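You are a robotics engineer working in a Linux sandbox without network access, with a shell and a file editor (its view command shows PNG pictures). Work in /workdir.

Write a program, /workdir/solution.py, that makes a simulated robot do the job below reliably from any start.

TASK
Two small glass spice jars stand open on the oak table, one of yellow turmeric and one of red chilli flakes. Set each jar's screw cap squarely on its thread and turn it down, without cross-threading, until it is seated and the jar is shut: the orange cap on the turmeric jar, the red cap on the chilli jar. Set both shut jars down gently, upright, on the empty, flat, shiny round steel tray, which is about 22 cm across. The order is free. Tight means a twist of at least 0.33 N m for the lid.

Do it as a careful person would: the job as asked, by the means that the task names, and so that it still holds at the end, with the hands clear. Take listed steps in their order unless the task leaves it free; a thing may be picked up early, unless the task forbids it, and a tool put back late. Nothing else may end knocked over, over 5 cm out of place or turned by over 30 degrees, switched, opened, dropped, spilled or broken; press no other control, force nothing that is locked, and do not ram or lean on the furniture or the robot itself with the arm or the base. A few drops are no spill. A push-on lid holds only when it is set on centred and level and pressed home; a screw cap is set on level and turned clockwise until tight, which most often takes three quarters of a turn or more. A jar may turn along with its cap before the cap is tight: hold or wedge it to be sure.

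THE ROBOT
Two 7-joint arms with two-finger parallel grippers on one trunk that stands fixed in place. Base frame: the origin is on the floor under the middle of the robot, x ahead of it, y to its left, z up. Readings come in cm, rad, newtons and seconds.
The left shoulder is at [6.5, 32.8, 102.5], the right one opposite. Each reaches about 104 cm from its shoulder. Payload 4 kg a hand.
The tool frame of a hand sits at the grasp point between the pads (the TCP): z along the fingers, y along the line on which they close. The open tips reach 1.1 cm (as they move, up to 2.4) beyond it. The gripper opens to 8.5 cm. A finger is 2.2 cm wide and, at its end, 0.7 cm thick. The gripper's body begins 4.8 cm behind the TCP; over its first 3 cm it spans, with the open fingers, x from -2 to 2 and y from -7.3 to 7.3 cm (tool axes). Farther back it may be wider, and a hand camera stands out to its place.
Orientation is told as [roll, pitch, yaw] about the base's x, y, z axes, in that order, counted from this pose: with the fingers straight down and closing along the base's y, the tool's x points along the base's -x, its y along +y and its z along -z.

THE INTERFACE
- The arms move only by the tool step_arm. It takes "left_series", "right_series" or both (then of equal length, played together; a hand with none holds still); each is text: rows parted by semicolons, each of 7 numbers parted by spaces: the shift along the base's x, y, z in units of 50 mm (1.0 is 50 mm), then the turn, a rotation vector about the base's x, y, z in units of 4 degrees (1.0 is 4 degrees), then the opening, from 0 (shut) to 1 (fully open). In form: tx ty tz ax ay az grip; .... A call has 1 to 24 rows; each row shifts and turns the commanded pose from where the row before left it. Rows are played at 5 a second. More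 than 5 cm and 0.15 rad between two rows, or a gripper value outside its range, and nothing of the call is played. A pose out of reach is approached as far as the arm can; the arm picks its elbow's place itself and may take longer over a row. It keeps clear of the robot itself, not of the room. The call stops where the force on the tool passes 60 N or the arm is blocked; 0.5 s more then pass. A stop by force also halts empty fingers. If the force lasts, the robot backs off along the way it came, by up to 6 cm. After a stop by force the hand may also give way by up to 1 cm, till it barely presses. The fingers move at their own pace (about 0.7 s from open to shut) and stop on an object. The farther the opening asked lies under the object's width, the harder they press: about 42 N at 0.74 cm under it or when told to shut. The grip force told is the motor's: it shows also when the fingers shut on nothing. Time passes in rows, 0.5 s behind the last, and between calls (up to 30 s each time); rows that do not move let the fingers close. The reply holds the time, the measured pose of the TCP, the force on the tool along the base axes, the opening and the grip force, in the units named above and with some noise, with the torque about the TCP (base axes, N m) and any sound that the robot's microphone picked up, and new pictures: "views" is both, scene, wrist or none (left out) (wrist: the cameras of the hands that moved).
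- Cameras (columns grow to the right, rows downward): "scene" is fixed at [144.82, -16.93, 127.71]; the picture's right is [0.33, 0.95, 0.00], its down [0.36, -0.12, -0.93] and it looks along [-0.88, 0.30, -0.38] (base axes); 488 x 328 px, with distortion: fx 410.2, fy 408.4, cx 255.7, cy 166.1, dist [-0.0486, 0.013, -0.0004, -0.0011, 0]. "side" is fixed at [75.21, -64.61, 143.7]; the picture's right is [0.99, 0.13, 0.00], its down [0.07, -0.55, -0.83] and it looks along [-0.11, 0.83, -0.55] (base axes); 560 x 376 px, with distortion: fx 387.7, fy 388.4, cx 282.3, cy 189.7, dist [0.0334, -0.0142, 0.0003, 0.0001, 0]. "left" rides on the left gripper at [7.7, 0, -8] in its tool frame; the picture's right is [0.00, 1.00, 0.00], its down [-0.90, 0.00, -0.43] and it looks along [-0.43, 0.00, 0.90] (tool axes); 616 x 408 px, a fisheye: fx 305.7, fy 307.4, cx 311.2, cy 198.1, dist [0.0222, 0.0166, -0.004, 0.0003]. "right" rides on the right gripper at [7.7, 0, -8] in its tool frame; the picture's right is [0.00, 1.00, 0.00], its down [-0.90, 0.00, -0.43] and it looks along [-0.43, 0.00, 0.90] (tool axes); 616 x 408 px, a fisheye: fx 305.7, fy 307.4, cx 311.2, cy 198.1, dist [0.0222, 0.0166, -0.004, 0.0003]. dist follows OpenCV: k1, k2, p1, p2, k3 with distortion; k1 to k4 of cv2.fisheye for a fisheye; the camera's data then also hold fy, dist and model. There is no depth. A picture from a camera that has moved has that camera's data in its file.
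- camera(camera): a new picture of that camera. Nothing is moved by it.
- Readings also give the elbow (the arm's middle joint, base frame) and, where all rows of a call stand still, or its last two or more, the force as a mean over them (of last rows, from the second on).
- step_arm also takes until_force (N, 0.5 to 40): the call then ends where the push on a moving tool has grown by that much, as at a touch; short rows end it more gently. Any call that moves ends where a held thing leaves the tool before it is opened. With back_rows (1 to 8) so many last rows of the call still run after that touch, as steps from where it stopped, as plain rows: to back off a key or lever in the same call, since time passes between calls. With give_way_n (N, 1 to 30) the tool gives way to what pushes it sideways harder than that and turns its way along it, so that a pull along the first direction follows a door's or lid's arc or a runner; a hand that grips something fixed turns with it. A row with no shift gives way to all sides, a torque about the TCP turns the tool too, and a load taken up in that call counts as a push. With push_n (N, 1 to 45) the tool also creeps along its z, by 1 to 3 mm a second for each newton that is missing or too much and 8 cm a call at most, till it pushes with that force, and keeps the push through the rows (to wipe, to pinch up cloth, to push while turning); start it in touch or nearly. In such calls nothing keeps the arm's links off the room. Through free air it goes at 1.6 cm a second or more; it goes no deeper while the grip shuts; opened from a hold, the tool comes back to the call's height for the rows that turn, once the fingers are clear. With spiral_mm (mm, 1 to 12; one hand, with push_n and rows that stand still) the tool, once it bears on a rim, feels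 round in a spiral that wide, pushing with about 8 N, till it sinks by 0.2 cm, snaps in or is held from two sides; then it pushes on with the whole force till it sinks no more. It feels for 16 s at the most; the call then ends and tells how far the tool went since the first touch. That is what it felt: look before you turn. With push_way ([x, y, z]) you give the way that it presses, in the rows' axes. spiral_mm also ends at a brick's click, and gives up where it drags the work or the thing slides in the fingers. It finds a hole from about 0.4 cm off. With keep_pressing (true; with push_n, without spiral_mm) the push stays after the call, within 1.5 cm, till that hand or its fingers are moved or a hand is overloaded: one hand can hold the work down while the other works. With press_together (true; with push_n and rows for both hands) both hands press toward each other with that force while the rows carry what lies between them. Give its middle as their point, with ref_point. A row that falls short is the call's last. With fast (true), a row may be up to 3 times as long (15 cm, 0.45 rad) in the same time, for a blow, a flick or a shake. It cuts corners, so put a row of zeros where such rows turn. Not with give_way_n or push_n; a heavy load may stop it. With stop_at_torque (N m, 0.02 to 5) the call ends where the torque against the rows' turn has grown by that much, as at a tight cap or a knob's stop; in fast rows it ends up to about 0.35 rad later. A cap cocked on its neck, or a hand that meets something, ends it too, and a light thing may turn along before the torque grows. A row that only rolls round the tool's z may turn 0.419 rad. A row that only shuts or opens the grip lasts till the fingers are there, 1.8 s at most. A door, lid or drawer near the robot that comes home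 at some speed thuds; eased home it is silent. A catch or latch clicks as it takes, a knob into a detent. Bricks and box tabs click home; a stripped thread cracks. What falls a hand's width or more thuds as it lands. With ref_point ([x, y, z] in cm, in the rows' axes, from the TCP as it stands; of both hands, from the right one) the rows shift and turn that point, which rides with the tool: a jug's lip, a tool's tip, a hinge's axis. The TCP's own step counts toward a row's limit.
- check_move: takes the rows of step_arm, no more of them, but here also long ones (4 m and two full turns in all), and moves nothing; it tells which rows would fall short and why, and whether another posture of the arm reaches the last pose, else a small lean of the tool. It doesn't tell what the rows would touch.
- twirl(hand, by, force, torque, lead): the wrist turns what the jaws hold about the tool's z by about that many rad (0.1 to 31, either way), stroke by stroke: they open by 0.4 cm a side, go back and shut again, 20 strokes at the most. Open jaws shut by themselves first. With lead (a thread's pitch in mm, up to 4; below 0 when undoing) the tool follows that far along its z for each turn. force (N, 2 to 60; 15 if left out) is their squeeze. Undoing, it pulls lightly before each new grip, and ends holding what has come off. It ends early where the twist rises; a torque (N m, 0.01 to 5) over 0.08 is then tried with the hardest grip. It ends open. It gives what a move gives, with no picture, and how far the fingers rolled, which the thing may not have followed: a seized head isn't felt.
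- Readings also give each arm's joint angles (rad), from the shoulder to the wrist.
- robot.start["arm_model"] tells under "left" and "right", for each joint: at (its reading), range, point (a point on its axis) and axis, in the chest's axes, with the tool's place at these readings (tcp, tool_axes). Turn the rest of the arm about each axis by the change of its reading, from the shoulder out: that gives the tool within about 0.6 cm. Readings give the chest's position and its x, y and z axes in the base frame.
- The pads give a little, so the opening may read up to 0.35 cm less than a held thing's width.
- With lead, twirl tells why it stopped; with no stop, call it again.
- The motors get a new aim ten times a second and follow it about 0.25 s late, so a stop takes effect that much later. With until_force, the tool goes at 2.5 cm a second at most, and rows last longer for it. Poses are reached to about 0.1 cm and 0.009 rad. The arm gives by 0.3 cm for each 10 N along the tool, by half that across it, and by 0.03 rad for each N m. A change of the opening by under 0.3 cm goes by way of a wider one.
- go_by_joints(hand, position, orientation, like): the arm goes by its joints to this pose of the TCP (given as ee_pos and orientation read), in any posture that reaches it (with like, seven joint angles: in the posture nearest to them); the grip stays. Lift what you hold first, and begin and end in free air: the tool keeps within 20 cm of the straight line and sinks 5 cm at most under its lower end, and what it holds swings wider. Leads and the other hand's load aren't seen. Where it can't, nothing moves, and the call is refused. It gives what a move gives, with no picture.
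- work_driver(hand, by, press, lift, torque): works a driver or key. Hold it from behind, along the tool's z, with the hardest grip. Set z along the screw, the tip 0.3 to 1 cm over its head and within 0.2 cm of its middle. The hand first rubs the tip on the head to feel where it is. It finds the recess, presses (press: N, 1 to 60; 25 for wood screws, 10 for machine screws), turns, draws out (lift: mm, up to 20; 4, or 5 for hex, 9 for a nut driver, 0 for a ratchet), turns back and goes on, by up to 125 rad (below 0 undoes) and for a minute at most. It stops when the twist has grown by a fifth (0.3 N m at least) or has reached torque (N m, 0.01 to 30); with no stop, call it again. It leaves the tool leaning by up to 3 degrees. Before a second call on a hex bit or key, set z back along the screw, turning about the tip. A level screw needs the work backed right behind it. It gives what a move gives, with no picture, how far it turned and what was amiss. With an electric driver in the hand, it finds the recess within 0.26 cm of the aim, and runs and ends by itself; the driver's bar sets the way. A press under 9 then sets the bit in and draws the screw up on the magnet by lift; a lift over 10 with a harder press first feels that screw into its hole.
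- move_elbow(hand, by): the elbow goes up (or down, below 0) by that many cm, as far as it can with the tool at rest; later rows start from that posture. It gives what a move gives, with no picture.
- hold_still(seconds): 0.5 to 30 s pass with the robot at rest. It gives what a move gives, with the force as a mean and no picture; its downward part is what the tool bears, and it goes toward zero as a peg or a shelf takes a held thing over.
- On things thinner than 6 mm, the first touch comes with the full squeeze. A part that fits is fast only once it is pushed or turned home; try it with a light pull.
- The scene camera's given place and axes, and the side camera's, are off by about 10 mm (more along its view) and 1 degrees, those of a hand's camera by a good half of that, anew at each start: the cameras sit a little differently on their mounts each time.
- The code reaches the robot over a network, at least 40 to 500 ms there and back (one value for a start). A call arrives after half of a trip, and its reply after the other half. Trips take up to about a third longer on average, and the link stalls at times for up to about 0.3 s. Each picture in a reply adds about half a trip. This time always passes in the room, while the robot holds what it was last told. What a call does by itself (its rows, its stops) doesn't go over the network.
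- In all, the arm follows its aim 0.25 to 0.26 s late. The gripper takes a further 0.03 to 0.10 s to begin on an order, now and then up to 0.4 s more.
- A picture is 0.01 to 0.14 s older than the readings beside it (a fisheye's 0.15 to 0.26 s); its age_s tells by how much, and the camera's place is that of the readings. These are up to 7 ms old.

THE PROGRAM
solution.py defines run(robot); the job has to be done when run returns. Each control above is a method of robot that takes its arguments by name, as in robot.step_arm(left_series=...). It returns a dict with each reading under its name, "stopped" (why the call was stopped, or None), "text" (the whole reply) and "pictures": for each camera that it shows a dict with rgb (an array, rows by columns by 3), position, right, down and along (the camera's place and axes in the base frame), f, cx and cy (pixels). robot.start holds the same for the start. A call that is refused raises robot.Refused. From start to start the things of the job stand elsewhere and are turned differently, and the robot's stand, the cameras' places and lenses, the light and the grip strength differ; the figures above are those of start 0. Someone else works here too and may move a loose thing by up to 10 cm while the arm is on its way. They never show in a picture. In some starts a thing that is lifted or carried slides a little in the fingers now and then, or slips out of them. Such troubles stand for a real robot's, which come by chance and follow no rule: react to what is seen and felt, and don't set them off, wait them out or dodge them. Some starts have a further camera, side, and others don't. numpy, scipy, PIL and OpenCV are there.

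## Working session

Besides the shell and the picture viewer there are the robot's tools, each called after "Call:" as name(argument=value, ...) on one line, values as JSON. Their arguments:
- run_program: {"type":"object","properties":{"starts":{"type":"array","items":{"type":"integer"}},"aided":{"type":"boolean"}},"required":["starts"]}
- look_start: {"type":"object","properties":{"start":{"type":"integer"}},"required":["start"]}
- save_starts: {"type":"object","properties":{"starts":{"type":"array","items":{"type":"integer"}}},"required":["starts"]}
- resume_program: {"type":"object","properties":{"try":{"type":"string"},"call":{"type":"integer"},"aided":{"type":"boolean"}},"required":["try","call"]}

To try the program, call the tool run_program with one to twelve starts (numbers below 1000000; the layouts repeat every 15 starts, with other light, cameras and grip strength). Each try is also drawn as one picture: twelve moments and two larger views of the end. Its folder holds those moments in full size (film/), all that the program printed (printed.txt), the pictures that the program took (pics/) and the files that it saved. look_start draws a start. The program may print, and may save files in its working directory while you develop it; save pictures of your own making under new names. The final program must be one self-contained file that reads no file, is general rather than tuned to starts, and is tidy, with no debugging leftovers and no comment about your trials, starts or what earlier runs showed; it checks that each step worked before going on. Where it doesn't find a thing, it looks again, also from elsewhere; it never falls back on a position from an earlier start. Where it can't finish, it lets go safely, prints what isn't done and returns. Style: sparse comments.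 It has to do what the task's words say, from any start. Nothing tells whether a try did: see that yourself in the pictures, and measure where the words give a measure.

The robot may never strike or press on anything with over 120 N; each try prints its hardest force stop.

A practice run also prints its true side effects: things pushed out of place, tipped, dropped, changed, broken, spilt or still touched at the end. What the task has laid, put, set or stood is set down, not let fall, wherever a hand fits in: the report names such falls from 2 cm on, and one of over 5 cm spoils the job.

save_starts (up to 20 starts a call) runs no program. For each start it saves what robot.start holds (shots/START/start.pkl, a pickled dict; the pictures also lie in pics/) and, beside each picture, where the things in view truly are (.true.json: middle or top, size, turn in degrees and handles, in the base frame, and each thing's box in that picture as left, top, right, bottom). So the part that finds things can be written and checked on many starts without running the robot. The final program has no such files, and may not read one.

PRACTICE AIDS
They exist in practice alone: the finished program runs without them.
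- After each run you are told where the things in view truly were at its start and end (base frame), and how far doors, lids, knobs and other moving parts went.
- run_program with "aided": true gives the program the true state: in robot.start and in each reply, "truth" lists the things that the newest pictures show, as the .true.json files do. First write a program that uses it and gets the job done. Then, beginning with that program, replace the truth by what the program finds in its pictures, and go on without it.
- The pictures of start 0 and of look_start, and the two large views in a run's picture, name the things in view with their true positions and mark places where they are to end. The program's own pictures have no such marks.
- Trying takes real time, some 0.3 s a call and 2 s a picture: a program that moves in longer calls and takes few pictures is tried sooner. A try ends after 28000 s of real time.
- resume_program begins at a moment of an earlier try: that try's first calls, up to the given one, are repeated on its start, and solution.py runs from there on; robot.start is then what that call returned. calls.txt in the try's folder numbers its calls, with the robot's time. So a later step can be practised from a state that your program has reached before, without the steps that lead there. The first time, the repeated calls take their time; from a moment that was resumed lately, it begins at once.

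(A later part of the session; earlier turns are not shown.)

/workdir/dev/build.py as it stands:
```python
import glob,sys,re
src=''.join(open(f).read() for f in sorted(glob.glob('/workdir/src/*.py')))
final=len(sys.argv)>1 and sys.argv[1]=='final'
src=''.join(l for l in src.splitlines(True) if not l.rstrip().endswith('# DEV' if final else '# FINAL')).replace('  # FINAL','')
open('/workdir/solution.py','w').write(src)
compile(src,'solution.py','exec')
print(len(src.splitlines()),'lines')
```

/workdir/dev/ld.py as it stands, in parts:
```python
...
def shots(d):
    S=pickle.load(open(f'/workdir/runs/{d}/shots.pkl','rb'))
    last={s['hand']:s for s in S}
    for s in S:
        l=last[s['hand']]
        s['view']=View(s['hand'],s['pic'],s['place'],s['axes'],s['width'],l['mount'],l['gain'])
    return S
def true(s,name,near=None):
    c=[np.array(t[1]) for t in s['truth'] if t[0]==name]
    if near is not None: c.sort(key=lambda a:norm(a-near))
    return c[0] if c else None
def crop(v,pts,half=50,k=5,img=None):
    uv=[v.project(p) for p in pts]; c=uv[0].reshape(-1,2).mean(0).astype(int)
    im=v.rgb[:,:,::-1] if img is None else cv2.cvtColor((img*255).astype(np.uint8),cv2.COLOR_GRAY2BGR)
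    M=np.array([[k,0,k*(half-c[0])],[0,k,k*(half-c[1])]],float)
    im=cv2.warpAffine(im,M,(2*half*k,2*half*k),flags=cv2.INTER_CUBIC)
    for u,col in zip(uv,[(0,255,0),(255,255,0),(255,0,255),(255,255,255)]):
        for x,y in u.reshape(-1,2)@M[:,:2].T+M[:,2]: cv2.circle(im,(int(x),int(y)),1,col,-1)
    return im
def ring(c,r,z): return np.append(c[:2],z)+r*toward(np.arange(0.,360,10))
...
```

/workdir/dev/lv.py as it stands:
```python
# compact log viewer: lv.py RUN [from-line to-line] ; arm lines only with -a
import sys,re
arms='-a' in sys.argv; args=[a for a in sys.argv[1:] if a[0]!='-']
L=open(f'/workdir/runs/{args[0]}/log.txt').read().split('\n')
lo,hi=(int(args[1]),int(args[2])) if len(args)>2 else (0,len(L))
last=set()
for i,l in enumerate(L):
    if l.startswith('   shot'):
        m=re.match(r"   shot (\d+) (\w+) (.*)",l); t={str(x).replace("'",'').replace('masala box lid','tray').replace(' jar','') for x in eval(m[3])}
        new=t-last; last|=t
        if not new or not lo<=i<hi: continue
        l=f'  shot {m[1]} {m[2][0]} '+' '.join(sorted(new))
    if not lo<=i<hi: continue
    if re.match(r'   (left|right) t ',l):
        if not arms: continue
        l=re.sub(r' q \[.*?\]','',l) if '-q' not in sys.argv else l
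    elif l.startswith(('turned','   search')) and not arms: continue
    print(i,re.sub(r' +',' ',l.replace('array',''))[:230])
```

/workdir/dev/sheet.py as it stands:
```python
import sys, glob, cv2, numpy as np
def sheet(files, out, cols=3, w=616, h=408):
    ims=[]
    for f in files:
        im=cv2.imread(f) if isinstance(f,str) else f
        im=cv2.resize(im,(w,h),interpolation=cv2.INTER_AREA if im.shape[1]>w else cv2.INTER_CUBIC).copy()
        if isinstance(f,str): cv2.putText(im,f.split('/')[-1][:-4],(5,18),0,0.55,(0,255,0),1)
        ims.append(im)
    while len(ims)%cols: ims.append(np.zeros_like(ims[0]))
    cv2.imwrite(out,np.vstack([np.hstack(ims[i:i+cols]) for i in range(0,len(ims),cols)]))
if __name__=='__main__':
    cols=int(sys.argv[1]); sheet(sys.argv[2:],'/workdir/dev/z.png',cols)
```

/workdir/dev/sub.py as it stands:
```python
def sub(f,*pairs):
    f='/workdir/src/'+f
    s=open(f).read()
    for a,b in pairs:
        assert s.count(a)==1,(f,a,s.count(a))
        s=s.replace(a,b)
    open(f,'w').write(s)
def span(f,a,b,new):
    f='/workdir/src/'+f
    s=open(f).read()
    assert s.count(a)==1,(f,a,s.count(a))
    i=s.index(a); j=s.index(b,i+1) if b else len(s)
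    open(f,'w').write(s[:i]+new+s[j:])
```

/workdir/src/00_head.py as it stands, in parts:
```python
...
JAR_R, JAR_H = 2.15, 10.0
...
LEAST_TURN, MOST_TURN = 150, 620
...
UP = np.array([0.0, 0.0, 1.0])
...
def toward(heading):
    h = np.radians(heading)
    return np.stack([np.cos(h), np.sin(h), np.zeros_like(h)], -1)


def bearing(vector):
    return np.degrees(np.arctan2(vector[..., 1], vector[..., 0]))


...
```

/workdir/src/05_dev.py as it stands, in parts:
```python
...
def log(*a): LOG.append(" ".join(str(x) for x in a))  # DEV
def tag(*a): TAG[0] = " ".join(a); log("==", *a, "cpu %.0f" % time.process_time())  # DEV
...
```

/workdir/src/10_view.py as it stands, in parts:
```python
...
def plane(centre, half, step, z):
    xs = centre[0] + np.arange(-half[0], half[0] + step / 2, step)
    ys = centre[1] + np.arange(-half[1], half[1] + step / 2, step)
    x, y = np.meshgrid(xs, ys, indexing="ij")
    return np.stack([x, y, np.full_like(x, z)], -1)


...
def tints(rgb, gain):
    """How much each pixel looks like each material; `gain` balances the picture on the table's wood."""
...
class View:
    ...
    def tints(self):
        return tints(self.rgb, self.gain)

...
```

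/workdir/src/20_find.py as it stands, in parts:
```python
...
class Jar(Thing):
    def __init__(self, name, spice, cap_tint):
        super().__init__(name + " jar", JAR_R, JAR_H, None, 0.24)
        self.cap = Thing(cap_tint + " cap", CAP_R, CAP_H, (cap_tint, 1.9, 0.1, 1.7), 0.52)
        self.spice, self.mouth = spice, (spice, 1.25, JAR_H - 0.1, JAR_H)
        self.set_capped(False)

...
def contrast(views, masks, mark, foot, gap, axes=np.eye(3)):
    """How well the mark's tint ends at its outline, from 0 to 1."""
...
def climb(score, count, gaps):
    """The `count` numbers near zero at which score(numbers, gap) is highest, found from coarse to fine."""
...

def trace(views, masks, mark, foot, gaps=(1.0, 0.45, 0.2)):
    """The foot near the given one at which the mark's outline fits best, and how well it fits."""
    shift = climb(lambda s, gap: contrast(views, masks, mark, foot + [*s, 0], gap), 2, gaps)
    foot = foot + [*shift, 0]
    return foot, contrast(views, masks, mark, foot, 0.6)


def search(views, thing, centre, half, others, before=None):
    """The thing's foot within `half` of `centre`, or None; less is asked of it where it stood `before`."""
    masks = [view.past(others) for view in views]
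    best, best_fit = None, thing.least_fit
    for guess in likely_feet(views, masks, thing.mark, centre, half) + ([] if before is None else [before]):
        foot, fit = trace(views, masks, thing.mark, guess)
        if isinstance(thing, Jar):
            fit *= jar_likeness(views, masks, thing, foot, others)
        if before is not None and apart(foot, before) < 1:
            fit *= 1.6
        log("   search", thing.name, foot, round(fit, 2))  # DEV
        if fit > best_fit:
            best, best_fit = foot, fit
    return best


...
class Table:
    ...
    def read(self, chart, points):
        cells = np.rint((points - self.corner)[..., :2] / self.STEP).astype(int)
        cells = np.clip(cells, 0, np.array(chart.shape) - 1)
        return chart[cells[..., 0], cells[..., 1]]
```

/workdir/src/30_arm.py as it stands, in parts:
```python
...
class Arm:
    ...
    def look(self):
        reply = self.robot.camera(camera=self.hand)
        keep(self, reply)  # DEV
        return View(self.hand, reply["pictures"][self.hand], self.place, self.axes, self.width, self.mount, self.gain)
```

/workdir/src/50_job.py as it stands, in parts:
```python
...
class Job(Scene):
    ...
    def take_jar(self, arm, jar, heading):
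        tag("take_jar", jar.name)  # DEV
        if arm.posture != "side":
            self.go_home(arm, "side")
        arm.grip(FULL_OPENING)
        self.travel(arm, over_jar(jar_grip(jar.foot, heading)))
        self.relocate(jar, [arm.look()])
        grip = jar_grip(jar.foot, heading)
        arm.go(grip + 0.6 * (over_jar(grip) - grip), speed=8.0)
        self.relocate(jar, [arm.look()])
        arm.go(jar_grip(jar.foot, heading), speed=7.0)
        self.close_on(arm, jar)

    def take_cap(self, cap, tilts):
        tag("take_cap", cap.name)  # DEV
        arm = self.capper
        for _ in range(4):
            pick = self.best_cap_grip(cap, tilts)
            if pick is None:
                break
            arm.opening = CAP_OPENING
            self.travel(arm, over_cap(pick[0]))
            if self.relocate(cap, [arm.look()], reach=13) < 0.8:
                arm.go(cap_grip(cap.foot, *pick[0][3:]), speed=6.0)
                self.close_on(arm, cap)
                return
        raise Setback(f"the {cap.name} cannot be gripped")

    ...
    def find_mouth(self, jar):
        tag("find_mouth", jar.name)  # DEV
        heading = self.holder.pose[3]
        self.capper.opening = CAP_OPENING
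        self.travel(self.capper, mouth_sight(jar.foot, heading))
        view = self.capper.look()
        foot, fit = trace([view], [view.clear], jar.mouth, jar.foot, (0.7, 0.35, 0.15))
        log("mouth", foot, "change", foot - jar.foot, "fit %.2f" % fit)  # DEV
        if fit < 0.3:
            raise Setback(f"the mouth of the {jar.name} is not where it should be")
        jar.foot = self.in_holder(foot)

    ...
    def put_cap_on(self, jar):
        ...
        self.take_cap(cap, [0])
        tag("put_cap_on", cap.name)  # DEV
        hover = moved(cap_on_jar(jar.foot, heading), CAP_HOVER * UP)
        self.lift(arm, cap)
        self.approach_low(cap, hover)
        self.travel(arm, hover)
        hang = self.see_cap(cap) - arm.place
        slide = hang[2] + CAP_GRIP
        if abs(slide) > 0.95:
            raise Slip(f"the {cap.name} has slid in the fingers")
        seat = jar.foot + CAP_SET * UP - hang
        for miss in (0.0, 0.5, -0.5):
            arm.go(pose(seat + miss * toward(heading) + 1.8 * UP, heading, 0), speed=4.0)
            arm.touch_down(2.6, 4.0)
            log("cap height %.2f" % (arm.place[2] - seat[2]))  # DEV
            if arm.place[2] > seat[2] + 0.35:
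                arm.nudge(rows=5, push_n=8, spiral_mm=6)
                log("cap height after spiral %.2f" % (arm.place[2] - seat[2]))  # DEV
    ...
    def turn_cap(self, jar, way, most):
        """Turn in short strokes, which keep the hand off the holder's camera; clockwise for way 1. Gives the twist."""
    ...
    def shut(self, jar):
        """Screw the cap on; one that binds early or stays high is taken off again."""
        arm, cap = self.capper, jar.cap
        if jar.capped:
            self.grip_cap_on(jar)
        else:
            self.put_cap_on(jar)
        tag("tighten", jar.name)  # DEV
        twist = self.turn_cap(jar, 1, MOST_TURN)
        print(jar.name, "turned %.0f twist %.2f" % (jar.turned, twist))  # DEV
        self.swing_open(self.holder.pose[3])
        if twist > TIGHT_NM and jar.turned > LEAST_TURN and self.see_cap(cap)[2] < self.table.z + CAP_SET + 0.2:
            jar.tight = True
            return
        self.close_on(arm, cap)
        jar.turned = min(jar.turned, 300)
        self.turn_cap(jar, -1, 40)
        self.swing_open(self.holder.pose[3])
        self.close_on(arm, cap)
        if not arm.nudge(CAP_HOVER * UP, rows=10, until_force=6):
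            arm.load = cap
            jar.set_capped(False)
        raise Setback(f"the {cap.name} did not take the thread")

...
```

```bash
cd /workdir && cat dev/ld.py && python3 dev/lv.py 017_start32 84 116 | cut -c1-200
```

```text
import sys,glob
_n=__name__; __name__='x'
exec(''.join(open(f).read() for f in sorted(glob.glob('/workdir/src/*.py'))))
__name__=_n
sys.path.insert(0,'/workdir/dev')
from sheet import sheet
def shots(d):
    S=pickle.load(open(f'/workdir/runs/{d}/shots.pkl','rb'))
    last={s['hand']:s for s in S}
    for s in S:
        l=last[s['hand']]
        s['view']=View(s['hand'],s['pic'],s['place'],s['axes'],s['width'],l['mount'],l['gain'])
    return S
def true(s,name,near=None):
    c=[np.array(t[1]) for t in s['truth'] if t[0]==name]
    if near is not None: c.sort(key=lambda a:norm(a-near))
    return c[0] if c else None
def crop(v,pts,half=50,k=5,img=None):
    uv=[v.project(p) for p in pts]; c=uv[0].reshape(-1,2).mean(0).astype(int)
    im=v.rgb[:,:,::-1] if img is None else cv2.cvtColor((img*255).astype(np.uint8),cv2.COLOR_GRAY2BGR)
    M=np.array([[k,0,k*(half-c[0])],[0,k,k*(half-c[1])]],float)
    im=cv2.warpAffine(im,M,(2*half*k,2*half*k),flags=cv2.INTER_CUBIC)
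    for u,col in zip(uv,[(0,255,0),(255,255,0),(255,0,255),(255,255,255)]):
        for x,y in u.reshape(-1,2)@M[:,:2].T+M[:,2]: cv2.circle(im,(int(x),int(y)),1,col,-1)
    return im
def ring(c,r,z): return np.append(c[:2],z)+r*toward(np.arange(0.,360,10))
def scatter(sets,xr,yr,size=560):
    im=np.full((size,size,3),255,np.uint8)
    f=lambda x,y:(((x-xr[0])/(xr[1]-xr[0])*size).astype(int),(size-(y-yr[0])/(yr[1]-yr[0])*size).astype(int))
    for t in np.arange(-2,2,.1):
        a,b=f(np.array([t]),np.array([t]))
        cv2.line(im,(int(a[0]),0),(int(a[0]),size),(225,225,225)); cv2.line(im,(0,int(b[0])),(size,int(b[0])),(225,225,225))
        cv2.putText(im,'%.1f'%t,(int(a[0]),size-3),0,.35,0); cv2.putText(im,'%.1f'%t,(2,int(b[0])),0,.35,0)
    for (x,y),col in sets:
        for a,b in zip(*f(x,y)): cv2.circle(im,(int(a),int(b)),1,col,-1)
    return im
87  shot 14 l (chilli, [62.1, 20.1, 92.7], 21.0, 0)
90 touched at 0.05
93 == find_mouth chilli jar cpu 14
95  shot 16 l (chilli, [62.0, 20.0, 90.0], 21.0, 0)
96 mouth [62.27 19.33 85.09] change [ 0.49 -0.58 0. ] fit 0.42
97 == take_cap red cap cpu 14
100 relocate red cap [67.87 10.86 85.09] change [ 0.03 -0.17 0. ] fit 0.91
103 == put_cap_on red cap cpu 14
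106  shot 18 l (lid, [61.9, 20.0, 97.3], -15.0, 0)
108 see_cap [61.79 19.9 96.52] height 11.43 in hand [-0.13 -2.47] fit 0.74
111 cap height -0.04
112  shot 20 l (lid, [62.0, 20.1, 94.8], -15.0, 0)
114 see_cap [61.85 19.98 93.98] height 8.89 in hand [-0.11 -2.44] fit 0.61
115 == tighten chilli jar cpu 15
```

```bash
cd /workdir && cat > /tmp/v1.py <<'EOF'
exec(open('dev/ld.py').read())
S=shots('017_start32')
s=S[16]; v=s['view']
a=crop(v,[ring(np.array([62.0,20.0]),1.25,95.0),ring(np.array([62.27,19.33]),1.25,95.0)],half=60,k=4)
b=crop(v,[ring(np.array([62.0,20.0]),1.25,95.0)],half=60,k=4,img=v.tints['red'])
cv2.imwrite('/tmp/a.png',np.hstack([a,b]))
EOF
python3 /tmp/v1.py
```

```text
(no output)
```

View /tmp/a.png

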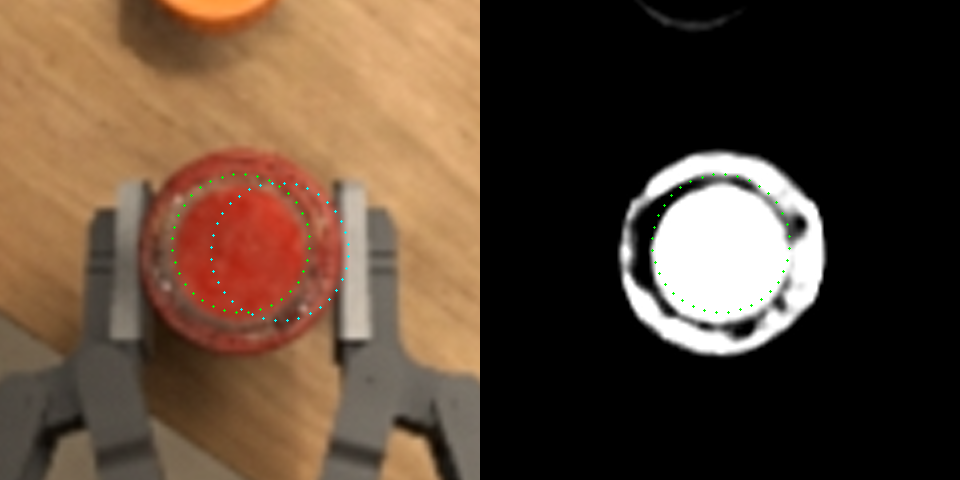

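```bash
cd /workdir && ls runs | tr '\n' ' '; cat > /tmp/m1.py <<'EOF'
exec(open('dev/ld.py').read())
import os,re
rows=[]
for d in sorted(os.listdir('runs')):
    if not os.path.exists(f'runs/{d}/shots.pkl') or d[:3]<'012': continue
    try: S=shots(d)
    except Exception as e: continue
    L=open(f'runs/{d}/log.txt').read()
    z=float(re.search(r'calibrated ([\d.]+)',L)[1])
    for i,s in enumerate(S):
        if not s['tag'].startswith('find_mouth'): continue
        name=s['tag'][11:]; t=true(s,name)
        if t is None: continue
        jar=Jar('turmeric','yellow','orange') if 'tur' in name else Jar('chilli','red','red')
        v=s['view']; t=np.append(t[:2],z)
        h=bearing(np.cross(UP,s['axes'][:,1])); A=np.array([toward(h),toward(h+90)])
        out=[]
        rng=np.random.default_rng(i); g=t+np.append(rng.normal(0,.3,2),0)
        for marks in ([jar.mouth],[jar.mark],[jar.mouth,jar.mark],[jar.mouth,(jar.spice,2.05,7.0,7.3)]):
            sc=lambda x,gap: sum(contrast([v],[v.clear],m,g+[*x,0],gap) for m in marks)/len(marks)
            x=climb(sc,2,(0.7,0.35,0.15)); out.append([*(A@(g+[*x,0]-t)),sc(x,0.6)])
        rows.append(out); 
        if np.abs(np.array(out)[:,:2]).max()>0.45: print(d,name[:4],np.round(out,2).tolist())
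R=np.array(rows); print(len(R)); print('mean',R.mean(0)); print('sd',R.std(0)); print('minfit',R[:,:,2].min(0))
EOF
python3 /tmp/m1.py
```

```text
002_start0 003_start0 004_start0 005_start4 006_start4 007_start4 008_start4 009_start4 010_start4 011_start0 011_start1 011_start10 011_start11 011_start13 011_start14 011_start2 011_start3 011_start5 011_start6 011_start7 011_start8 012_start3 013_start3 014_start13 014_start2 014_start3 014_start7 015_start20 015_start21 015_start22 015_start23 015_start24 015_start25 015_start26 015_start27 015_start28 015_start29 015_start30 015_start31 016_start2 016_start25 016_start26 016_start29 017_start2 017_start25 017_start28 017_start32 017_start33 017_start34 012_start3 chil [[0.17, 0.04, 0.64], [0.66, -0.42, 0.4], [0.17, 0.04, 0.46], [0.16, 0.04, 0.46]]
012_start3 chil [[-2.26, 0.09, 0.38], [-0.16, -0.37, 0.49], [-0.35, -0.54, 0.23], [-0.3, -0.25, 0.21]]
012_start3 turm [[-2.22, 0.13, 0.44], [-0.11, -0.03, 0.46], [-0.08, -0.31, 0.23], [-0.25, -0.26, 0.26]]
014_start13 chil [[-2.08, -0.44, 0.5], [0.14, -0.08, 0.58], [0.01, -0.47, 0.32], [-0.28, -0.49, 0.31]]
014_start13 chil [[0.27, 0.03, 0.52], [0.26, 0.15, 0.44], [0.35, -0.72, 0.44], [0.27, 0.03, 0.51]]
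014_start13 chil [[-2.03, -0.38, 0.49], [-2.2, -0.17, 0.39], [-2.13, -0.25, 0.36], [-1.99, -0.58, 0.34]]
014_start13 chil [[-1.63, -0.57, 0.38], [0.04, -0.3, 0.45], [0.05, -0.31, 0.27], [-0.23, -0.4, 0.24]]
014_start2 chil [[-2.25, -0.28, 0.5], [0.07, -0.12, 0.45], [-0.15, -0.46, 0.18], [-0.07, -0.05, 0.16]]
014_start2 turm [[0.17, -0.06, 0.72], [0.43, -0.66, 0.42], [0.19, -0.09, 0.55], [0.16, -0.07, 0.49]]
014_start2 turm [[-2.19, -0.34, 0.44], [0.18, -0.05, 0.44], [0.11, -0.24, 0.18], [-0.06, -0.16, 0.17]]
014_start3 chil [[-2.42, -0.03, 0.48], [-0.01, -0.25, 0.55], [0.01, -0.25, 0.24], [-0.17, -0.06, 0.21]]
014_start7 turm [[-0.24, -0.18, 0.65], [0.34, -0.45, 0.48], [-0.22, -0.18, 0.55], [-0.24, -0.16, 0.5]]
014_start7 turm [[-2.17, -0.09, 0.34], [-0.19, -0.14, 0.47], [-0.22, -0.29, 0.27], [-0.33, -0.18, 0.28]]
014_start7 chil [[-0.26, -0.15, 0.63], [-0.65, -0.64, 0.37], [-0.24, -0.13, 0.46], [-0.24, -0.15, 0.46]]
014_start7 chil [[-3.11, 0.52, 0.39], [-0.26, -0.17, 0.43], [-0.32, -0.38, 0.22], [-0.73, -0.45, 0.22]]
014_start7 chil [[-0.19, -0.15, 0.59], [-0.62, -0.63, 0.4], [-0.17, -0.12, 0.46], [-0.17, -0.14, 0.48]]
014_start7 chil [[-2.49, -0.17, 0.4], [-0.18, -0.02, 0.47], [-0.28, -0.22, 0.22], [-0.63, -0.38, 0.23]]
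014_start7 chil [[-2.44, -0.21, 0.47], [-0.26, -0.03, 0.5], [-0.35, -0.4, 0.25], [-0.41, -0.16, 0.24]]
014_start7 chil [[-0.22, -0.18, 0.62], [0.27, -0.68, 0.34], [-0.2, -0.17, 0.47], [-0.19, -0.18, 0.47]]
014_start7 chil [[-2.28, -0.13, 0.47], [-0.16, -0.29, 0.52], [-0.22, -0.39, 0.29], [-0.32, -0.31, 0.31]]
014_start7 chil [[-0.22, -0.1, 0.59], [-0.58, -0.69, 0.39], [-0.2, -0.08, 0.46], [-0.2, -0.1, 0.48]]
014_start7 chil [[-2.34, -0.08, 0.45], [-0.21, -0.16, 0.55], [-0.27, -0.3, 0.29], [-0.36, -0.23, 0.31]]
014_start7 chil [[-0.2, -0.15, 0.64], [-0.63, -0.59, 0.38], [-0.18, -0.14, 0.46], [-0.18, -0.15, 0.47]]
014_start7 chil [[1.6, 1.69, 0.0], [-0.2, -0.02, 0.49], [-0.33, -0.34, 0.24], [-0.31, 0.01, 0.23]]
014_start7 chil [[-0.22, -0.23, 0.65], [-0.64, -0.66, 0.37], [-0.22, -0.21, 0.47], [-0.2, -0.23, 0.46]]
014_start7 chil [[-2.28, -0.2, 0.33], [-0.23, -0.14, 0.44], [-0.36, -0.43, 0.21], [-0.33, -0.04, 0.2]]
015_start20 chil [[-2.21, -0.1, 0.43], [0.03, -0.32, 0.5], [-0.25, -0.34, 0.26], [-0.18, -0.06, 0.25]]
015_start21 turm [[-0.01, 0.09, 0.71], [0.63, 0.03, 0.39], [0.02, 0.11, 0.53], [0.01, 0.12, 0.49]]
015_start21 turm [[1.29, -1.66, 0.01], [-0.05, -0.35, 0.39], [-0.17, -0.38, 0.16], [-0.25, -0.04, 0.19]]
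015_start21 chil [[2.11, -0.58, 0.03], [-0.12, -0.09, 0.52], [-0.09, -0.09, 0.2], [-0.19, -0.38, 0.18]]
015_start22 turm [[0.11, 0.16, 0.64], [0.68, 0.04, 0.5], [0.14, 0.16, 0.55], [0.11, 0.19, 0.52]]
015_start22 turm [[-2.02, -0.12, 0.44], [0.08, -0.17, 0.47], [-0.08, -0.3, 0.23], [-0.1, -0.03, 0.27]]
015_start22 chil [[-1.98, -0.07, 0.52], [0.06, -0.12, 0.53], [-0.04, -0.3, 0.27], [-0.13, -0.22, 0.3]]
015_start23 turm [[-2.13, -0.13, 0.41], [0.08, 0.01, 0.44], [0.17, -0.11, 0.19], [-0.13, -0.02, 0.17]]
015_start23 chil [[-2.24, -0.19, 0.48], [-0.08, -0.17, 0.52], [-0.32, -0.34, 0.22], [-0.64, -0.37, 0.21]]
015_start24 chil [[0.24, -0.04, 0.55], [-0.11, -0.55, 0.37], [0.25, -0.04, 0.45], [0.22, -0.02, 0.48]]
015_start24 chil [[0.17, -0.52, 0.18], [0.2, 0.0, 0.56], [0.05, -0.41, 0.36], [-0.04, -0.01, 0.33]]
015_start24 turm [[-1.68, -0.22, 0.45], [0.2, -0.2, 0.55], [0.04, -0.11, 0.29], [0.03, -0.09, 0.34]]
015_start25 chil [[-2.0, 0.07, 0.49], [-0.14, -0.27, 0.54], [-0.31, -0.37, 0.3], [-0.27, -0.27, 0.31]]
015_start25 turm [[-2.23, 0.13, 0.44], [-0.35, -0.24, 0.44], [-0.35, -0.23, 0.28], [-0.52, -0.13, 0.27]]
015_start26 chil [[0.17, 0.11, 0.55], [0.26, -0.5, 0.43], [0.17, 0.12, 0.48], [0.17, 0.15, 0.48]]
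015_start26 chil [[-1.89, 0.07, 0.49], [0.2, -0.12, 0.52], [-0.08, -0.35, 0.23], [0.0, -0.02, 0.23]]
015_start26 turm [[0.14, 0.18, 0.75], [0.06, 0.82, 0.38], [0.15, 0.2, 0.55], [0.15, 0.18, 0.51]]
015_start26 turm [[-1.88, -0.14, 0.49], [0.23, -0.12, 0.45], [-0.01, -0.17, 0.21], [0.05, -0.06, 0.25]]
015_start27 turm [[-0.15, -0.06, 0.69], [0.45, 0.09, 0.4], [-0.15, -0.06, 0.54], [-0.17, -0.06, 0.49]]
015_start27 turm [[-2.1, 0.01, 0.47], [-0.08, -0.15, 0.46], [-0.05, -0.17, 0.25], [-0.25, 0.09, 0.29]]
015_start27 chil [[-2.36, 0.09, 0.48], [-0.22, 0.09, 0.55], [-0.26, -0.28, 0.24], [-0.34, 0.01, 0.26]]
015_start28 turm [[0.04, 0.12, 0.7], [0.66, 0.32, 0.42], [0.07, 0.12, 0.54], [0.04, 0.12, 0.5]]
015_start28 turm [[-2.13, -0.05, 0.47], [0.07, -0.34, 0.42], [-0.15, -0.12, 0.18], [-0.23, -0.06, 0.22]]
015_start28 chil [[0.0, 0.19, 0.6], [0.02, -0.44, 0.43], [-0.01, -0.52, 0.41], [0.03, 0.2, 0.47]]
015_start28 chil [[-2.13, -0.12, 0.38], [0.01, -0.26, 0.49], [-0.23, -0.39, 0.2], [-0.21, -0.07, 0.24]]
015_start29 turm [[-2.2, 0.07, 0.39], [-0.13, -0.27, 0.45], [-0.26, -0.12, 0.21], [-0.29, -0.12, 0.23]]
015_start29 chil [[1.32, -1.63, 0.01], [-0.17, -0.26, 0.54], [-0.29, -0.1, 0.22], [-0.3, -0.12, 0.27]]
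015_start30 turm [[-0.24, -0.09, 0.73], [0.05, 0.55, 0.37], [-0.22, -0.08, 0.51], [-0.24, -0.09, 0.48]]
015_start30 turm [[-2.13, -0.21, 0.45], [-0.18, -0.22, 0.5], [-0.14, -0.34, 0.27], [-0.35, -0.09, 0.31]]
015_start30 chil [[-2.26, -0.21, 0.54], [-0.11, -0.22, 0.51], [-0.21, -0.38, 0.25], [-0.29, -0.07, 0.24]]
015_start31 turm [[0.09, -0.09, 0.77], [-0.47, -0.2, 0.38], [0.09, -0.13, 0.54], [0.09, -0.1, 0.49]]
015_start31 turm [[-1.98, -0.33, 0.36], [0.03, -0.24, 0.43], [-0.07, -0.13, 0.21], [-0.1, -0.11, 0.23]]
015_start31 chil [[-1.9, -0.27, 0.52], [0.14, -0.3, 0.55], [-0.04, -0.45, 0.25], [-0.07, -0.16, 0.26]]
017_start2 turm [[0.24, 0.01, 0.74], [0.81, 0.0, 0.41], [0.24, -0.0, 0.55], [0.23, 0.01, 0.5]]
017_start25 turm [[-0.05, 0.18, 0.64], [-0.55, -0.06, 0.47], [-0.05, 0.15, 0.56], [-0.04, 0.18, 0.53]]
017_start28 chil [[0.05, 0.14, 0.6], [-0.02, -0.51, 0.44], [0.05, -0.54, 0.41], [0.07, 0.14, 0.47]]
017_start32 chil [[-0.18, -0.71, 0.42], [-0.2, 0.19, 0.5], [-0.19, 0.04, 0.49], [-0.18, 0.05, 0.51]]
017_start34 chil [[0.05, -0.07, 0.66], [-0.41, -0.56, 0.33], [0.08, -0.08, 0.47], [0.06, -0.08, 0.47]]
017_start34 turm [[0.0, -0.1, 0.73], [0.33, -0.66, 0.43], [0.03, -0.1, 0.53], [0.01, -0.08, 0.48]]
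94
mean [[-0.72 -0.07  0.52]
 [-0.02 -0.14  0.44]
 [-0.08 -0.15  0.39]
 [-0.13 -0.06  0.39]]
sd [[1.15 0.35 0.17]
 [0.37 0.29 0.06]
 [0.28 0.21 0.13]
 [0.28 0.18 0.12]]
minfit [0.   0.29 0.16 0.16]
```

```bash
cd /workdir && cat > /tmp/m1.py <<'EOF'
exec(open('dev/ld.py').read())
import os,re
rows=[]
for d in sorted(os.listdir('runs')):
    if not os.path.exists(f'runs/{d}/shots.pkl') or d[:3]<'012': continue
    try: S=shots(d)
    except Exception as e: continue
    L=open(f'runs/{d}/log.txt').read()
    z=float(re.search(r'calibrated ([\d.]+)',L)[1])
    for i,s in enumerate(S):
        if not s['tag'].startswith('find_mouth') or s['hand']!='left': continue
        name=s['tag'][11:]; t=true(s,name)
        if t is None: continue
        jar=Jar('turmeric','yellow','orange') if 'tur' in name else Jar('chilli','red','red')
        v=s['view']; t=np.append(t[:2],z)
        h=bearing(np.cross(UP,s['axes'][:,1])); A=np.array([toward(h),toward(h+90)])
        out=[]
        rgb=cv2.GaussianBlur(v.rgb.astype(np.float32),(0,0),.6)*v.gain.astype(np.float32)
        r,gg,b=np.moveaxis(rgb,-1,0)
        v.tints['vivid']=np.clip((r-b)/(r+gg+b+20)*2,0,1).astype(np.float32)
        rng=np.random.default_rng(i)
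        for k in range(3):
          out=[]; g=t+np.append(rng.normal(0,.3,2),0)
          for marks,gaps in (([jar.mouth],(0.7,0.35,0.15)),([jar.mouth],(0.35,0.15)),([jar.mouth,(jar.spice,2.05,7.0,7.3)],(0.7,0.35,0.15)),([jar.mouth,(jar.spice,2.1,7.0,7.3)],(0.7,0.35,0.15)),([('vivid',*jar.mouth[1:])],(0.7,0.35,0.15)),([jar.mouth,jar.mouth,(jar.spice,2.1,7.0,7.3)],(0.7,0.35,0.15))):
            sc=lambda x,gap: sum(contrast([v],[v.clear],m,g+[*x,0],gap) for m in marks)/len(marks)
            x=climb(sc,2,gaps); out.append([*(A@(g+[*x,0]-t)),sc(x,0.6)])
          rows.append(out); 
          if np.abs(np.array(out)[:,:2]).max()>0.45: print(d,name[:4],np.round(out,2).tolist())
R=np.array(rows); print(len(R)); print(np.hstack([R.mean(0),R.std(0),np.abs(R).max(0),R.min(0)[:,2:]]))
EOF
python3 /tmp/m1.py
```

```text
014_start13 chil [[0.29, -0.72, 0.49], [0.3, -0.71, 0.49], [0.24, 0.04, 0.5], [0.24, 0.04, 0.49], [0.24, 0.04, 0.37], [0.24, 0.04, 0.52]]
014_start13 chil [[0.28, 0.03, 0.52], [0.34, -0.72, 0.49], [0.27, 0.03, 0.51], [0.27, 0.02, 0.5], [0.27, 0.04, 0.38], [0.35, -0.72, 0.43]]
014_start13 chil [[0.34, -0.73, 0.49], [0.27, 0.03, 0.52], [0.38, -0.71, 0.41], [0.37, -0.71, 0.39], [0.27, 0.04, 0.38], [0.34, -0.72, 0.43]]
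014_start13 chil [[0.28, 0.03, 0.54], [0.31, -0.74, 0.47], [0.29, 0.03, 0.5], [0.29, 0.03, 0.49], [0.28, 0.04, 0.37], [0.29, 0.03, 0.51]]
014_start2 chil [[0.14, -0.06, 0.62], [0.21, -0.76, 0.37], [0.13, -0.07, 0.48], [0.14, -0.07, 0.48], [0.12, -0.04, 0.37], [0.14, -0.07, 0.53]]
014_start3 chil [[0.16, 0.07, 0.65], [0.18, -0.63, 0.36], [0.16, 0.07, 0.47], [0.16, 0.08, 0.48], [0.15, 0.09, 0.39], [0.16, 0.08, 0.54]]
014_start7 turm [[-0.24, -0.18, 0.65], [-0.14, -0.72, 0.57], [-0.24, -0.16, 0.5], [-0.25, -0.16, 0.48], [-0.23, -0.15, 0.3], [-0.24, -0.17, 0.54]]
014_start7 chil [[-0.25, -0.15, 0.63], [-0.12, -0.84, 0.46], [-0.24, -0.15, 0.47], [-0.24, -0.16, 0.48], [-0.25, -0.15, 0.39], [-0.25, -0.15, 0.53]]
014_start7 chil [[-0.26, -0.15, 0.63], [-0.12, -0.84, 0.46], [-0.24, -0.15, 0.47], [-0.24, -0.16, 0.48], [-0.25, -0.15, 0.39], [-0.25, -0.15, 0.53]]
014_start7 chil [[-0.19, -0.15, 0.59], [-0.12, -0.83, 0.44], [-0.17, -0.14, 0.48], [-0.17, -0.15, 0.48], [-0.18, -0.14, 0.37], [-0.18, -0.15, 0.52]]
014_start7 chil [[-0.29, -0.18, 0.6], [-0.23, -0.89, 0.45], [-0.26, -0.18, 0.47], [-0.27, -0.18, 0.48], [-0.27, -0.18, 0.37], [-0.28, -0.18, 0.52]]
014_start7 chil [[-0.29, -0.18, 0.6], [-0.24, -0.88, 0.45], [-0.27, -0.18, 0.47], [-0.27, -0.18, 0.48], [-0.27, -0.18, 0.37], [-0.28, -0.18, 0.52]]
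014_start7 chil [[-0.22, -0.18, 0.62], [-0.13, -0.88, 0.44], [-0.19, -0.18, 0.47], [-0.21, -0.19, 0.48], [-0.21, -0.17, 0.38], [-0.21, -0.19, 0.53]]
014_start7 chil [[-0.19, -0.15, 0.64], [-0.15, -0.85, 0.45], [-0.18, -0.15, 0.47], [-0.19, -0.15, 0.48], [-0.18, -0.14, 0.39], [-0.19, -0.15, 0.53]]
015_start21 chil [[0.07, 0.15, 0.52], [-0.44, 0.59, 0.39], [0.07, 0.17, 0.48], [0.07, 0.16, 0.49], [0.06, 0.16, 0.36], [0.07, 0.16, 0.5]]
015_start21 chil [[0.07, 0.15, 0.52], [0.69, 0.05, 0.41], [0.07, 0.16, 0.48], [0.07, 0.16, 0.49], [0.06, 0.16, 0.36], [0.07, 0.16, 0.5]]
015_start21 chil [[0.07, 0.15, 0.52], [0.0, -0.63, 0.4], [0.07, 0.16, 0.48], [0.07, 0.16, 0.49], [0.07, 0.17, 0.36], [0.07, 0.15, 0.5]]
015_start22 turm [[0.12, 0.16, 0.64], [0.11, 0.16, 0.64], [0.11, 0.19, 0.52], [0.1, 0.19, 0.5], [0.26, -0.51, 0.28], [0.11, 0.19, 0.55]]
015_start23 chil [[-0.87, -0.16, 0.46], [-0.27, -0.7, 0.35], [-0.26, 0.01, 0.5], [-0.26, 0.01, 0.51], [-0.28, 0.02, 0.38], [-0.28, 0.01, 0.5]]
015_start26 chil [[0.17, 0.11, 0.55], [-0.3, 0.64, 0.3], [0.17, 0.15, 0.48], [0.16, 0.14, 0.48], [0.16, 0.12, 0.39], [0.16, 0.12, 0.5]]
015_start26 chil [[0.21, -0.59, 0.45], [0.17, 0.11, 0.55], [0.17, 0.14, 0.48], [0.16, 0.14, 0.48], [0.16, 0.12, 0.39], [0.16, 0.13, 0.5]]
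015_start28 chil [[0.0, 0.19, 0.6], [-0.0, -0.54, 0.4], [0.03, 0.2, 0.47], [0.02, 0.19, 0.48], [-0.01, 0.19, 0.38], [0.01, 0.19, 0.52]]
015_start28 chil [[0.0, 0.19, 0.59], [0.11, 0.82, 0.33], [0.03, 0.19, 0.47], [0.03, 0.19, 0.48], [-0.01, 0.19, 0.38], [0.02, 0.19, 0.52]]
017_start2 chil [[0.19, -0.0, 0.58], [0.4, -0.63, 0.38], [0.19, -0.02, 0.48], [0.19, -0.02, 0.49], [0.17, 0.01, 0.4], [0.19, -0.01, 0.52]]
017_start28 chil [[0.05, 0.14, 0.59], [0.12, -0.56, 0.38], [0.08, 0.15, 0.47], [0.07, 0.14, 0.49], [0.04, 0.14, 0.38], [0.07, 0.14, 0.52]]
017_start28 chil [[0.05, 0.14, 0.6], [0.12, -0.56, 0.38], [0.08, 0.15, 0.47], [0.07, 0.14, 0.49], [0.05, 0.14, 0.38], [0.07, 0.14, 0.52]]
017_start32 chil [[-0.18, -0.71, 0.42], [-0.19, 0.03, 0.42], [-0.18, 0.05, 0.51], [-0.18, 0.05, 0.51], [-0.18, 0.04, 0.36], [-0.19, 0.04, 0.48]]
017_start32 chil [[-0.17, -0.7, 0.42], [0.47, 0.08, 0.4], [-0.18, 0.05, 0.51], [-0.18, 0.05, 0.51], [-0.18, 0.04, 0.36], [-0.18, 0.04, 0.48]]
017_start32 chil [[-0.14, -0.71, 0.42], [0.45, 0.11, 0.4], [-0.18, 0.04, 0.51], [-0.18, 0.05, 0.51], [-0.18, 0.04, 0.36], [-0.19, -0.69, 0.39]]
159
[[-0.01 -0.01  0.63  0.19  0.2   0.08  0.87  0.73  0.77  0.37]
 [ 0.03 -0.07  0.59  0.21  0.31  0.12  0.69  0.89  0.77  0.3 ]
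 [ 0.    0.02  0.49  0.17  0.16  0.02  0.44  0.71  0.53  0.41]
 [-0.01  0.02  0.48  0.17  0.16  0.01  0.37  0.71  0.51  0.39]
 [-0.01  0.02  0.35  0.17  0.15  0.04  0.28  0.51  0.42  0.28]
 [-0.01  0.01  0.53  0.17  0.18  0.03  0.35  0.72  0.57  0.39]]
```

```bash
cd /workdir && cat > /tmp/e2.py <<'EOF'
exec(open('dev/sub.py').read())
sub('20_find.py', ("""        self.spice, self.mouth = spice, (spice, 1.25, JAR_H - 0.1, JAR_H)
""","""        self.spice = spice
"""),
("""def search(views, thing,""", '''def trace_mouth(view, jar):
    """Like trace, for an open jar seen from straight above: its mouth shows within its shoulder."""
    def fit(foot, gap):
        marks = (jar.spice, 1.25, JAR_H - 0.1, JAR_H), (jar.spice, 2.05, 7.0, 7.3)
        return np.mean([contrast([view], [view.clear], mark, foot, gap) for mark in marks])

    guess = max(plane(jar.foot, (1.5, 1.5), 0.25, jar.foot[2]).reshape(-1, 3), key=lambda foot: fit(foot, 0.4))
    foot = guess + [*climb(lambda shift, gap: fit(guess + [*shift, 0], gap), 2, (0.25, 0.15)), 0]
    return foot, fit(foot, 0.6)


def search(views, thing,'''))
sub('50_job.py', ("""        view = self.capper.look()
        foot, fit = trace([view], [view.clear], jar.mouth, jar.foot, (0.7, 0.35, 0.15))
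""","""        foot, fit = trace_mouth(self.capper.look(), jar)
"""))
sub('20_find.py', ("""def trace(views, masks, mark, foot, gaps=(1.0, 0.45, 0.2)):""","""def trace(views, masks, mark, foot):"""),
("""foot + [*s, 0], gap), 2, gaps)""","""foot + [*s, 0], gap), 2, (1.0, 0.45, 0.2))"""))
EOF
python3 /tmp/e2.py; grep -n "trace(" src/*.py; cat > /tmp/m2.py <<'EOF'
exec(open('dev/ld.py').read())
import os,re
rows=[]
for d in sorted(os.listdir('runs')):
    if not os.path.exists(f'runs/{d}/shots.pkl') or d[:3]<'012': continue
    try: S=shots(d)
    except Exception as e: continue
    L=open(f'runs/{d}/log.txt').read()
    z=float(re.search(r'calibrated ([\d.]+)',L)[1])
    for i,s in enumerate(S):
        if not s['tag'].startswith('find_mouth') or s['hand']!='left': continue
        name=s['tag'][11:]; t=true(s,name)
        if t is None: continue
        jar=Jar('turmeric','yellow','orange') if 'tur' in name else Jar('chilli','red','red')
        v=s['view']; t=np.append(t[:2],z)
        h=bearing(np.cross(UP,s['axes'][:,1])); A=np.array([toward(h),toward(h+90)])
        rng=np.random.default_rng(i)
        for k in range(3):
            jar.foot=t+np.append(rng.normal(0,.4,2),0)
            f,fit=trace_mouth(v,jar); rows.append([*(A@(f-t)),fit])
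R=np.array(rows); print(len(R),R.mean(0),R.std(0),np.abs(R).max(0),R.min(0))
EOF
time python3 /tmp/m2.py
```

```text
src/10_view.py:160:            weight = np.linalg.cholesky(bend / np.trace(bend))
src/20_find.py:124:def trace(views, masks, mark, foot):
src/20_find.py:147:        foot, fit = trace(views, masks, thing.mark, guess)
src/50_job.py:68:        foot, fit = trace(views, [view.past(others) for view in views], thing.mark, thing.foot)
159 [-0.    0.02  0.49] [0.17 0.14 0.02] [0.3  0.32 0.53] [-0.27 -0.32  0.46]
real	0m15.492s
user	0m14.558s
sys	0m0.562s
```

```bash
cd /workdir && cp -r src /tmp/src_clean && cat > /tmp/e3.py <<'EOF'
exec(open('dev/sub.py').read())
open('src/06_fault.py','w').write('''FAULTS = set(["undo_full", "undo_early", "cap_back", "cap_moved", "jar_moved"])  # DEV
def fault(name):  # DEV
    hit = name in FAULTS; FAULTS.discard(name)  # DEV
    if hit: log("FAULT", name); print("FAULT", name)  # DEV
    return hit  # DEV
''')
sub('50_job.py', ("""        twist = self.turn_cap(jar, 1, MOST_TURN)
""","""        if fault("undo_early"): twist = self.turn_cap(jar, 1, 60)  # DEV
        else: twist = self.turn_cap(jar, 1, MOST_TURN) * (not fault("undo_full"))  # DEV
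        twist = self.turn_cap(jar, 1, MOST_TURN)  # FINAL
"""),
("""        if abs(slide) > 0.95:
""","""        if fault("cap_back"): slide = 2  # DEV
        if abs(slide) > 0.95:
"""),
("""        tag("take_cap", cap.name)  # DEV
""","""        tag("take_cap", cap.name)  # DEV
        if fault("cap_moved"): cap.foot = cap.foot + [-3, 7, 0]  # DEV
"""),
("""        tag("take_jar", jar.name)  # DEV
""","""        tag("take_jar", jar.name)  # DEV
        if fault("jar_moved"): jar.foot = jar.foot + [-6, -6, 0]  # DEV
"""))
EOF
python3 /tmp/e3.py && python3 dev/build.py
```

```text
1367 lines
```

Call:
run_program(starts=[33,34,35], aided=true)

```text
start 33: the program ran to its end; ended at 696 s after 383 calls; force stops 0; side effects: none; picture: runs/018_start33/film.png
truly, at the start (base frame, cm): turmeric jar middle [79.6, 25.7, 90.0], turned 112.0 degrees; chilli jar middle [81.3, 2.9, 90.0], turned 70.0 degrees; masala box lid middle [62.2, -15.4, 85.6], turned 171.0 degrees; lid middle [63.0, 20.0, 85.9], turned -90.0 degrees; lid middle [63.0, 6.0, 85.9], turned -90.0 degrees
truly, at the end (base frame, cm): turmeric jar middle [79.6, 25.7, 90.0], turned 112.0 degrees; chilli jar middle [66.1, 34.2, 90.0], turned 34.0 degrees; masala box lid middle [62.2, -15.4, 85.6], turned 171.0 degrees; lid middle [62.9, 6.0, 85.9], turned -8.0 degrees; lid middle [63.0, 20.0, 85.9], turned -90.0 degrees; red chilli powder cup middle [89.0, 48.3, 86.8], turned -90.0 degrees; salt cup middle [85.7, 55.2, 86.8], turned -90.0 degrees; long dried red chilli middle [93.9, -11.5, 85.5], turned -90.0 degrees; round steel masala box middle [91.1, 54.3, 86.7], turned -90.0 degrees; coriander powder cup middle [95.7, 49.5, 86.8], turned -90.0 degrees; boiled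 stubby yellow arbi middle [99.6, 21.2, 86.6]; boiled plump grey arbi middle [99.7, 18.3, 86.7]; turmeric cup middle [89.8, 61.1, 86.8], turned -90.0 degrees; steel spice spoon middle [100.6, 6.1, 85.6], turned -126.0 degrees; boiled round knobbed arbi middle [102.5, 19.2, 88.4]; dry mango powder cup middle [95.6, 56.9, 86.8], turned -90.0 degrees
FAULT jar_moved
Trying again: the chilli jar is not where it was
Trying again: the chilli jar has slid in the fingers
Trying again: the chilli jar touched something on its way
FAULT cap_moved
Trying again: the red cap cannot be gripped
FAULT cap_back
Trying again: the red cap has slid in the fingers
Trying again: the chilli jar touched something on its way
FAULT undo_early
chilli jar turned 71 twist 0.07
Trying again: the red cap did not take the thread
FAULT undo_full
chilli jar turned 262 twist 0.00
Trying again: the red cap did not take the thread
Trying again: the left hand has no clear way
Trying again: the left hand has no clear way
Trying again: the left hand has no clear way
Trying again: the left hand has no clear way
Not done: the turmeric jar is not shut and on the tray
Not done: the chilli jar is not shut and on the tray

start 34: the program ran to its end; ended at 904 s after 501 calls; force stops 0; side effects: none; picture: runs/018_start34/film.png
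truly, at the start (base frame, cm): turmeric jar middle [59.6, 34.0, 90.0], turned 11.0 degrees; chilli jar middle [76.8, 12.9, 90.0], turned -168.0 degrees; masala box lid middle [65.1, -19.0, 85.6], turned -164.0 degrees; lid middle [63.0, 20.0, 85.9], turned -90.0 degrees; lid middle [63.0, 6.0, 85.9], turned -90.0 degrees
truly, at the end (base frame, cm): turmeric jar middle [62.9, -14.3, 90.2], turned -23.0 degrees; chilli jar middle [68.3, -23.8, 90.2], turned 157.0 degrees; masala box lid middle [65.1, -19.0, 85.6], turned -164.0 degrees; lid middle [68.3, -23.8, 94.7], turned 144.0 degrees; lid middle [62.9, -14.3, 94.7], turned 41.0 degrees
FAULT jar_moved
Trying again: the chilli jar is not where it was
FAULT cap_moved
FAULT cap_back
Trying again: the red cap has slid in the fingers
FAULT undo_early
chilli jar turned 70 twist 0.04
Trying again: the red cap did not take the thread
FAULT undo_full
chilli jar turned 265 twist 0.00
Trying again: the red cap did not take the thread
chilli jar turned 264 twist 0.48
turmeric jar turned 263 twist 0.46

start 35: the program ran to its end; ended at 455 s after 197 calls; force stops 0; side effects: none; picture: runs/018_start35/film.png
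truly, at the start (base frame, cm): turmeric jar middle [75.7, 42.3, 90.0], turned 2.0 degrees; chilli jar middle [74.0, 11.2, 90.0], turned -102.0 degrees; masala box lid middle [69.8, -7.5, 85.6], turned 111.0 degrees; lid middle [68.0, 11.0, 85.9], turned -90.0 degrees
truly, at the end (base frame, cm): turmeric jar middle [75.7, 42.3, 90.0], turned 2.0 degrees; chilli jar middle [68.1, 36.1, 90.0], turned -118.0 degrees; masala box lid middle [69.8, -7.5, 85.6], turned 111.0 degrees; lid middle [68.2, 11.2, 85.9], turned -44.0 degrees; lid middle [68.0, 25.0, 85.9], turned -90.0 degrees; long dried red chilli middle [98.9, -6.5, 85.5], turned -90.0 degrees; steel spice spoon middle [105.6, 11.1, 85.6], turned -126.0 degrees; boiled plump grey arbi middle [104.7, 23.3, 86.7]; boiled stubby yellow arbi middle [104.6, 26.2, 86.6]
FAULT jar_moved
Trying again: the chilli jar is not where it was
FAULT cap_moved
Trying again: the red cap cannot be gripped
FAULT cap_back
Trying again: the red cap has slid in the fingers
FAULT undo_early
chilli jar turned 71 twist 0.05
Trying again: the red cap did not take the thread
Trying again: the left hand has no clear way
Trying again: the left hand has no clear way
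Trying again: the left hand has no clear way
Trying again: the left hand has no clear way
Not done: the turmeric jar is not shut and on the tray
Not done: the chilli jar is not shut and on the tray
```

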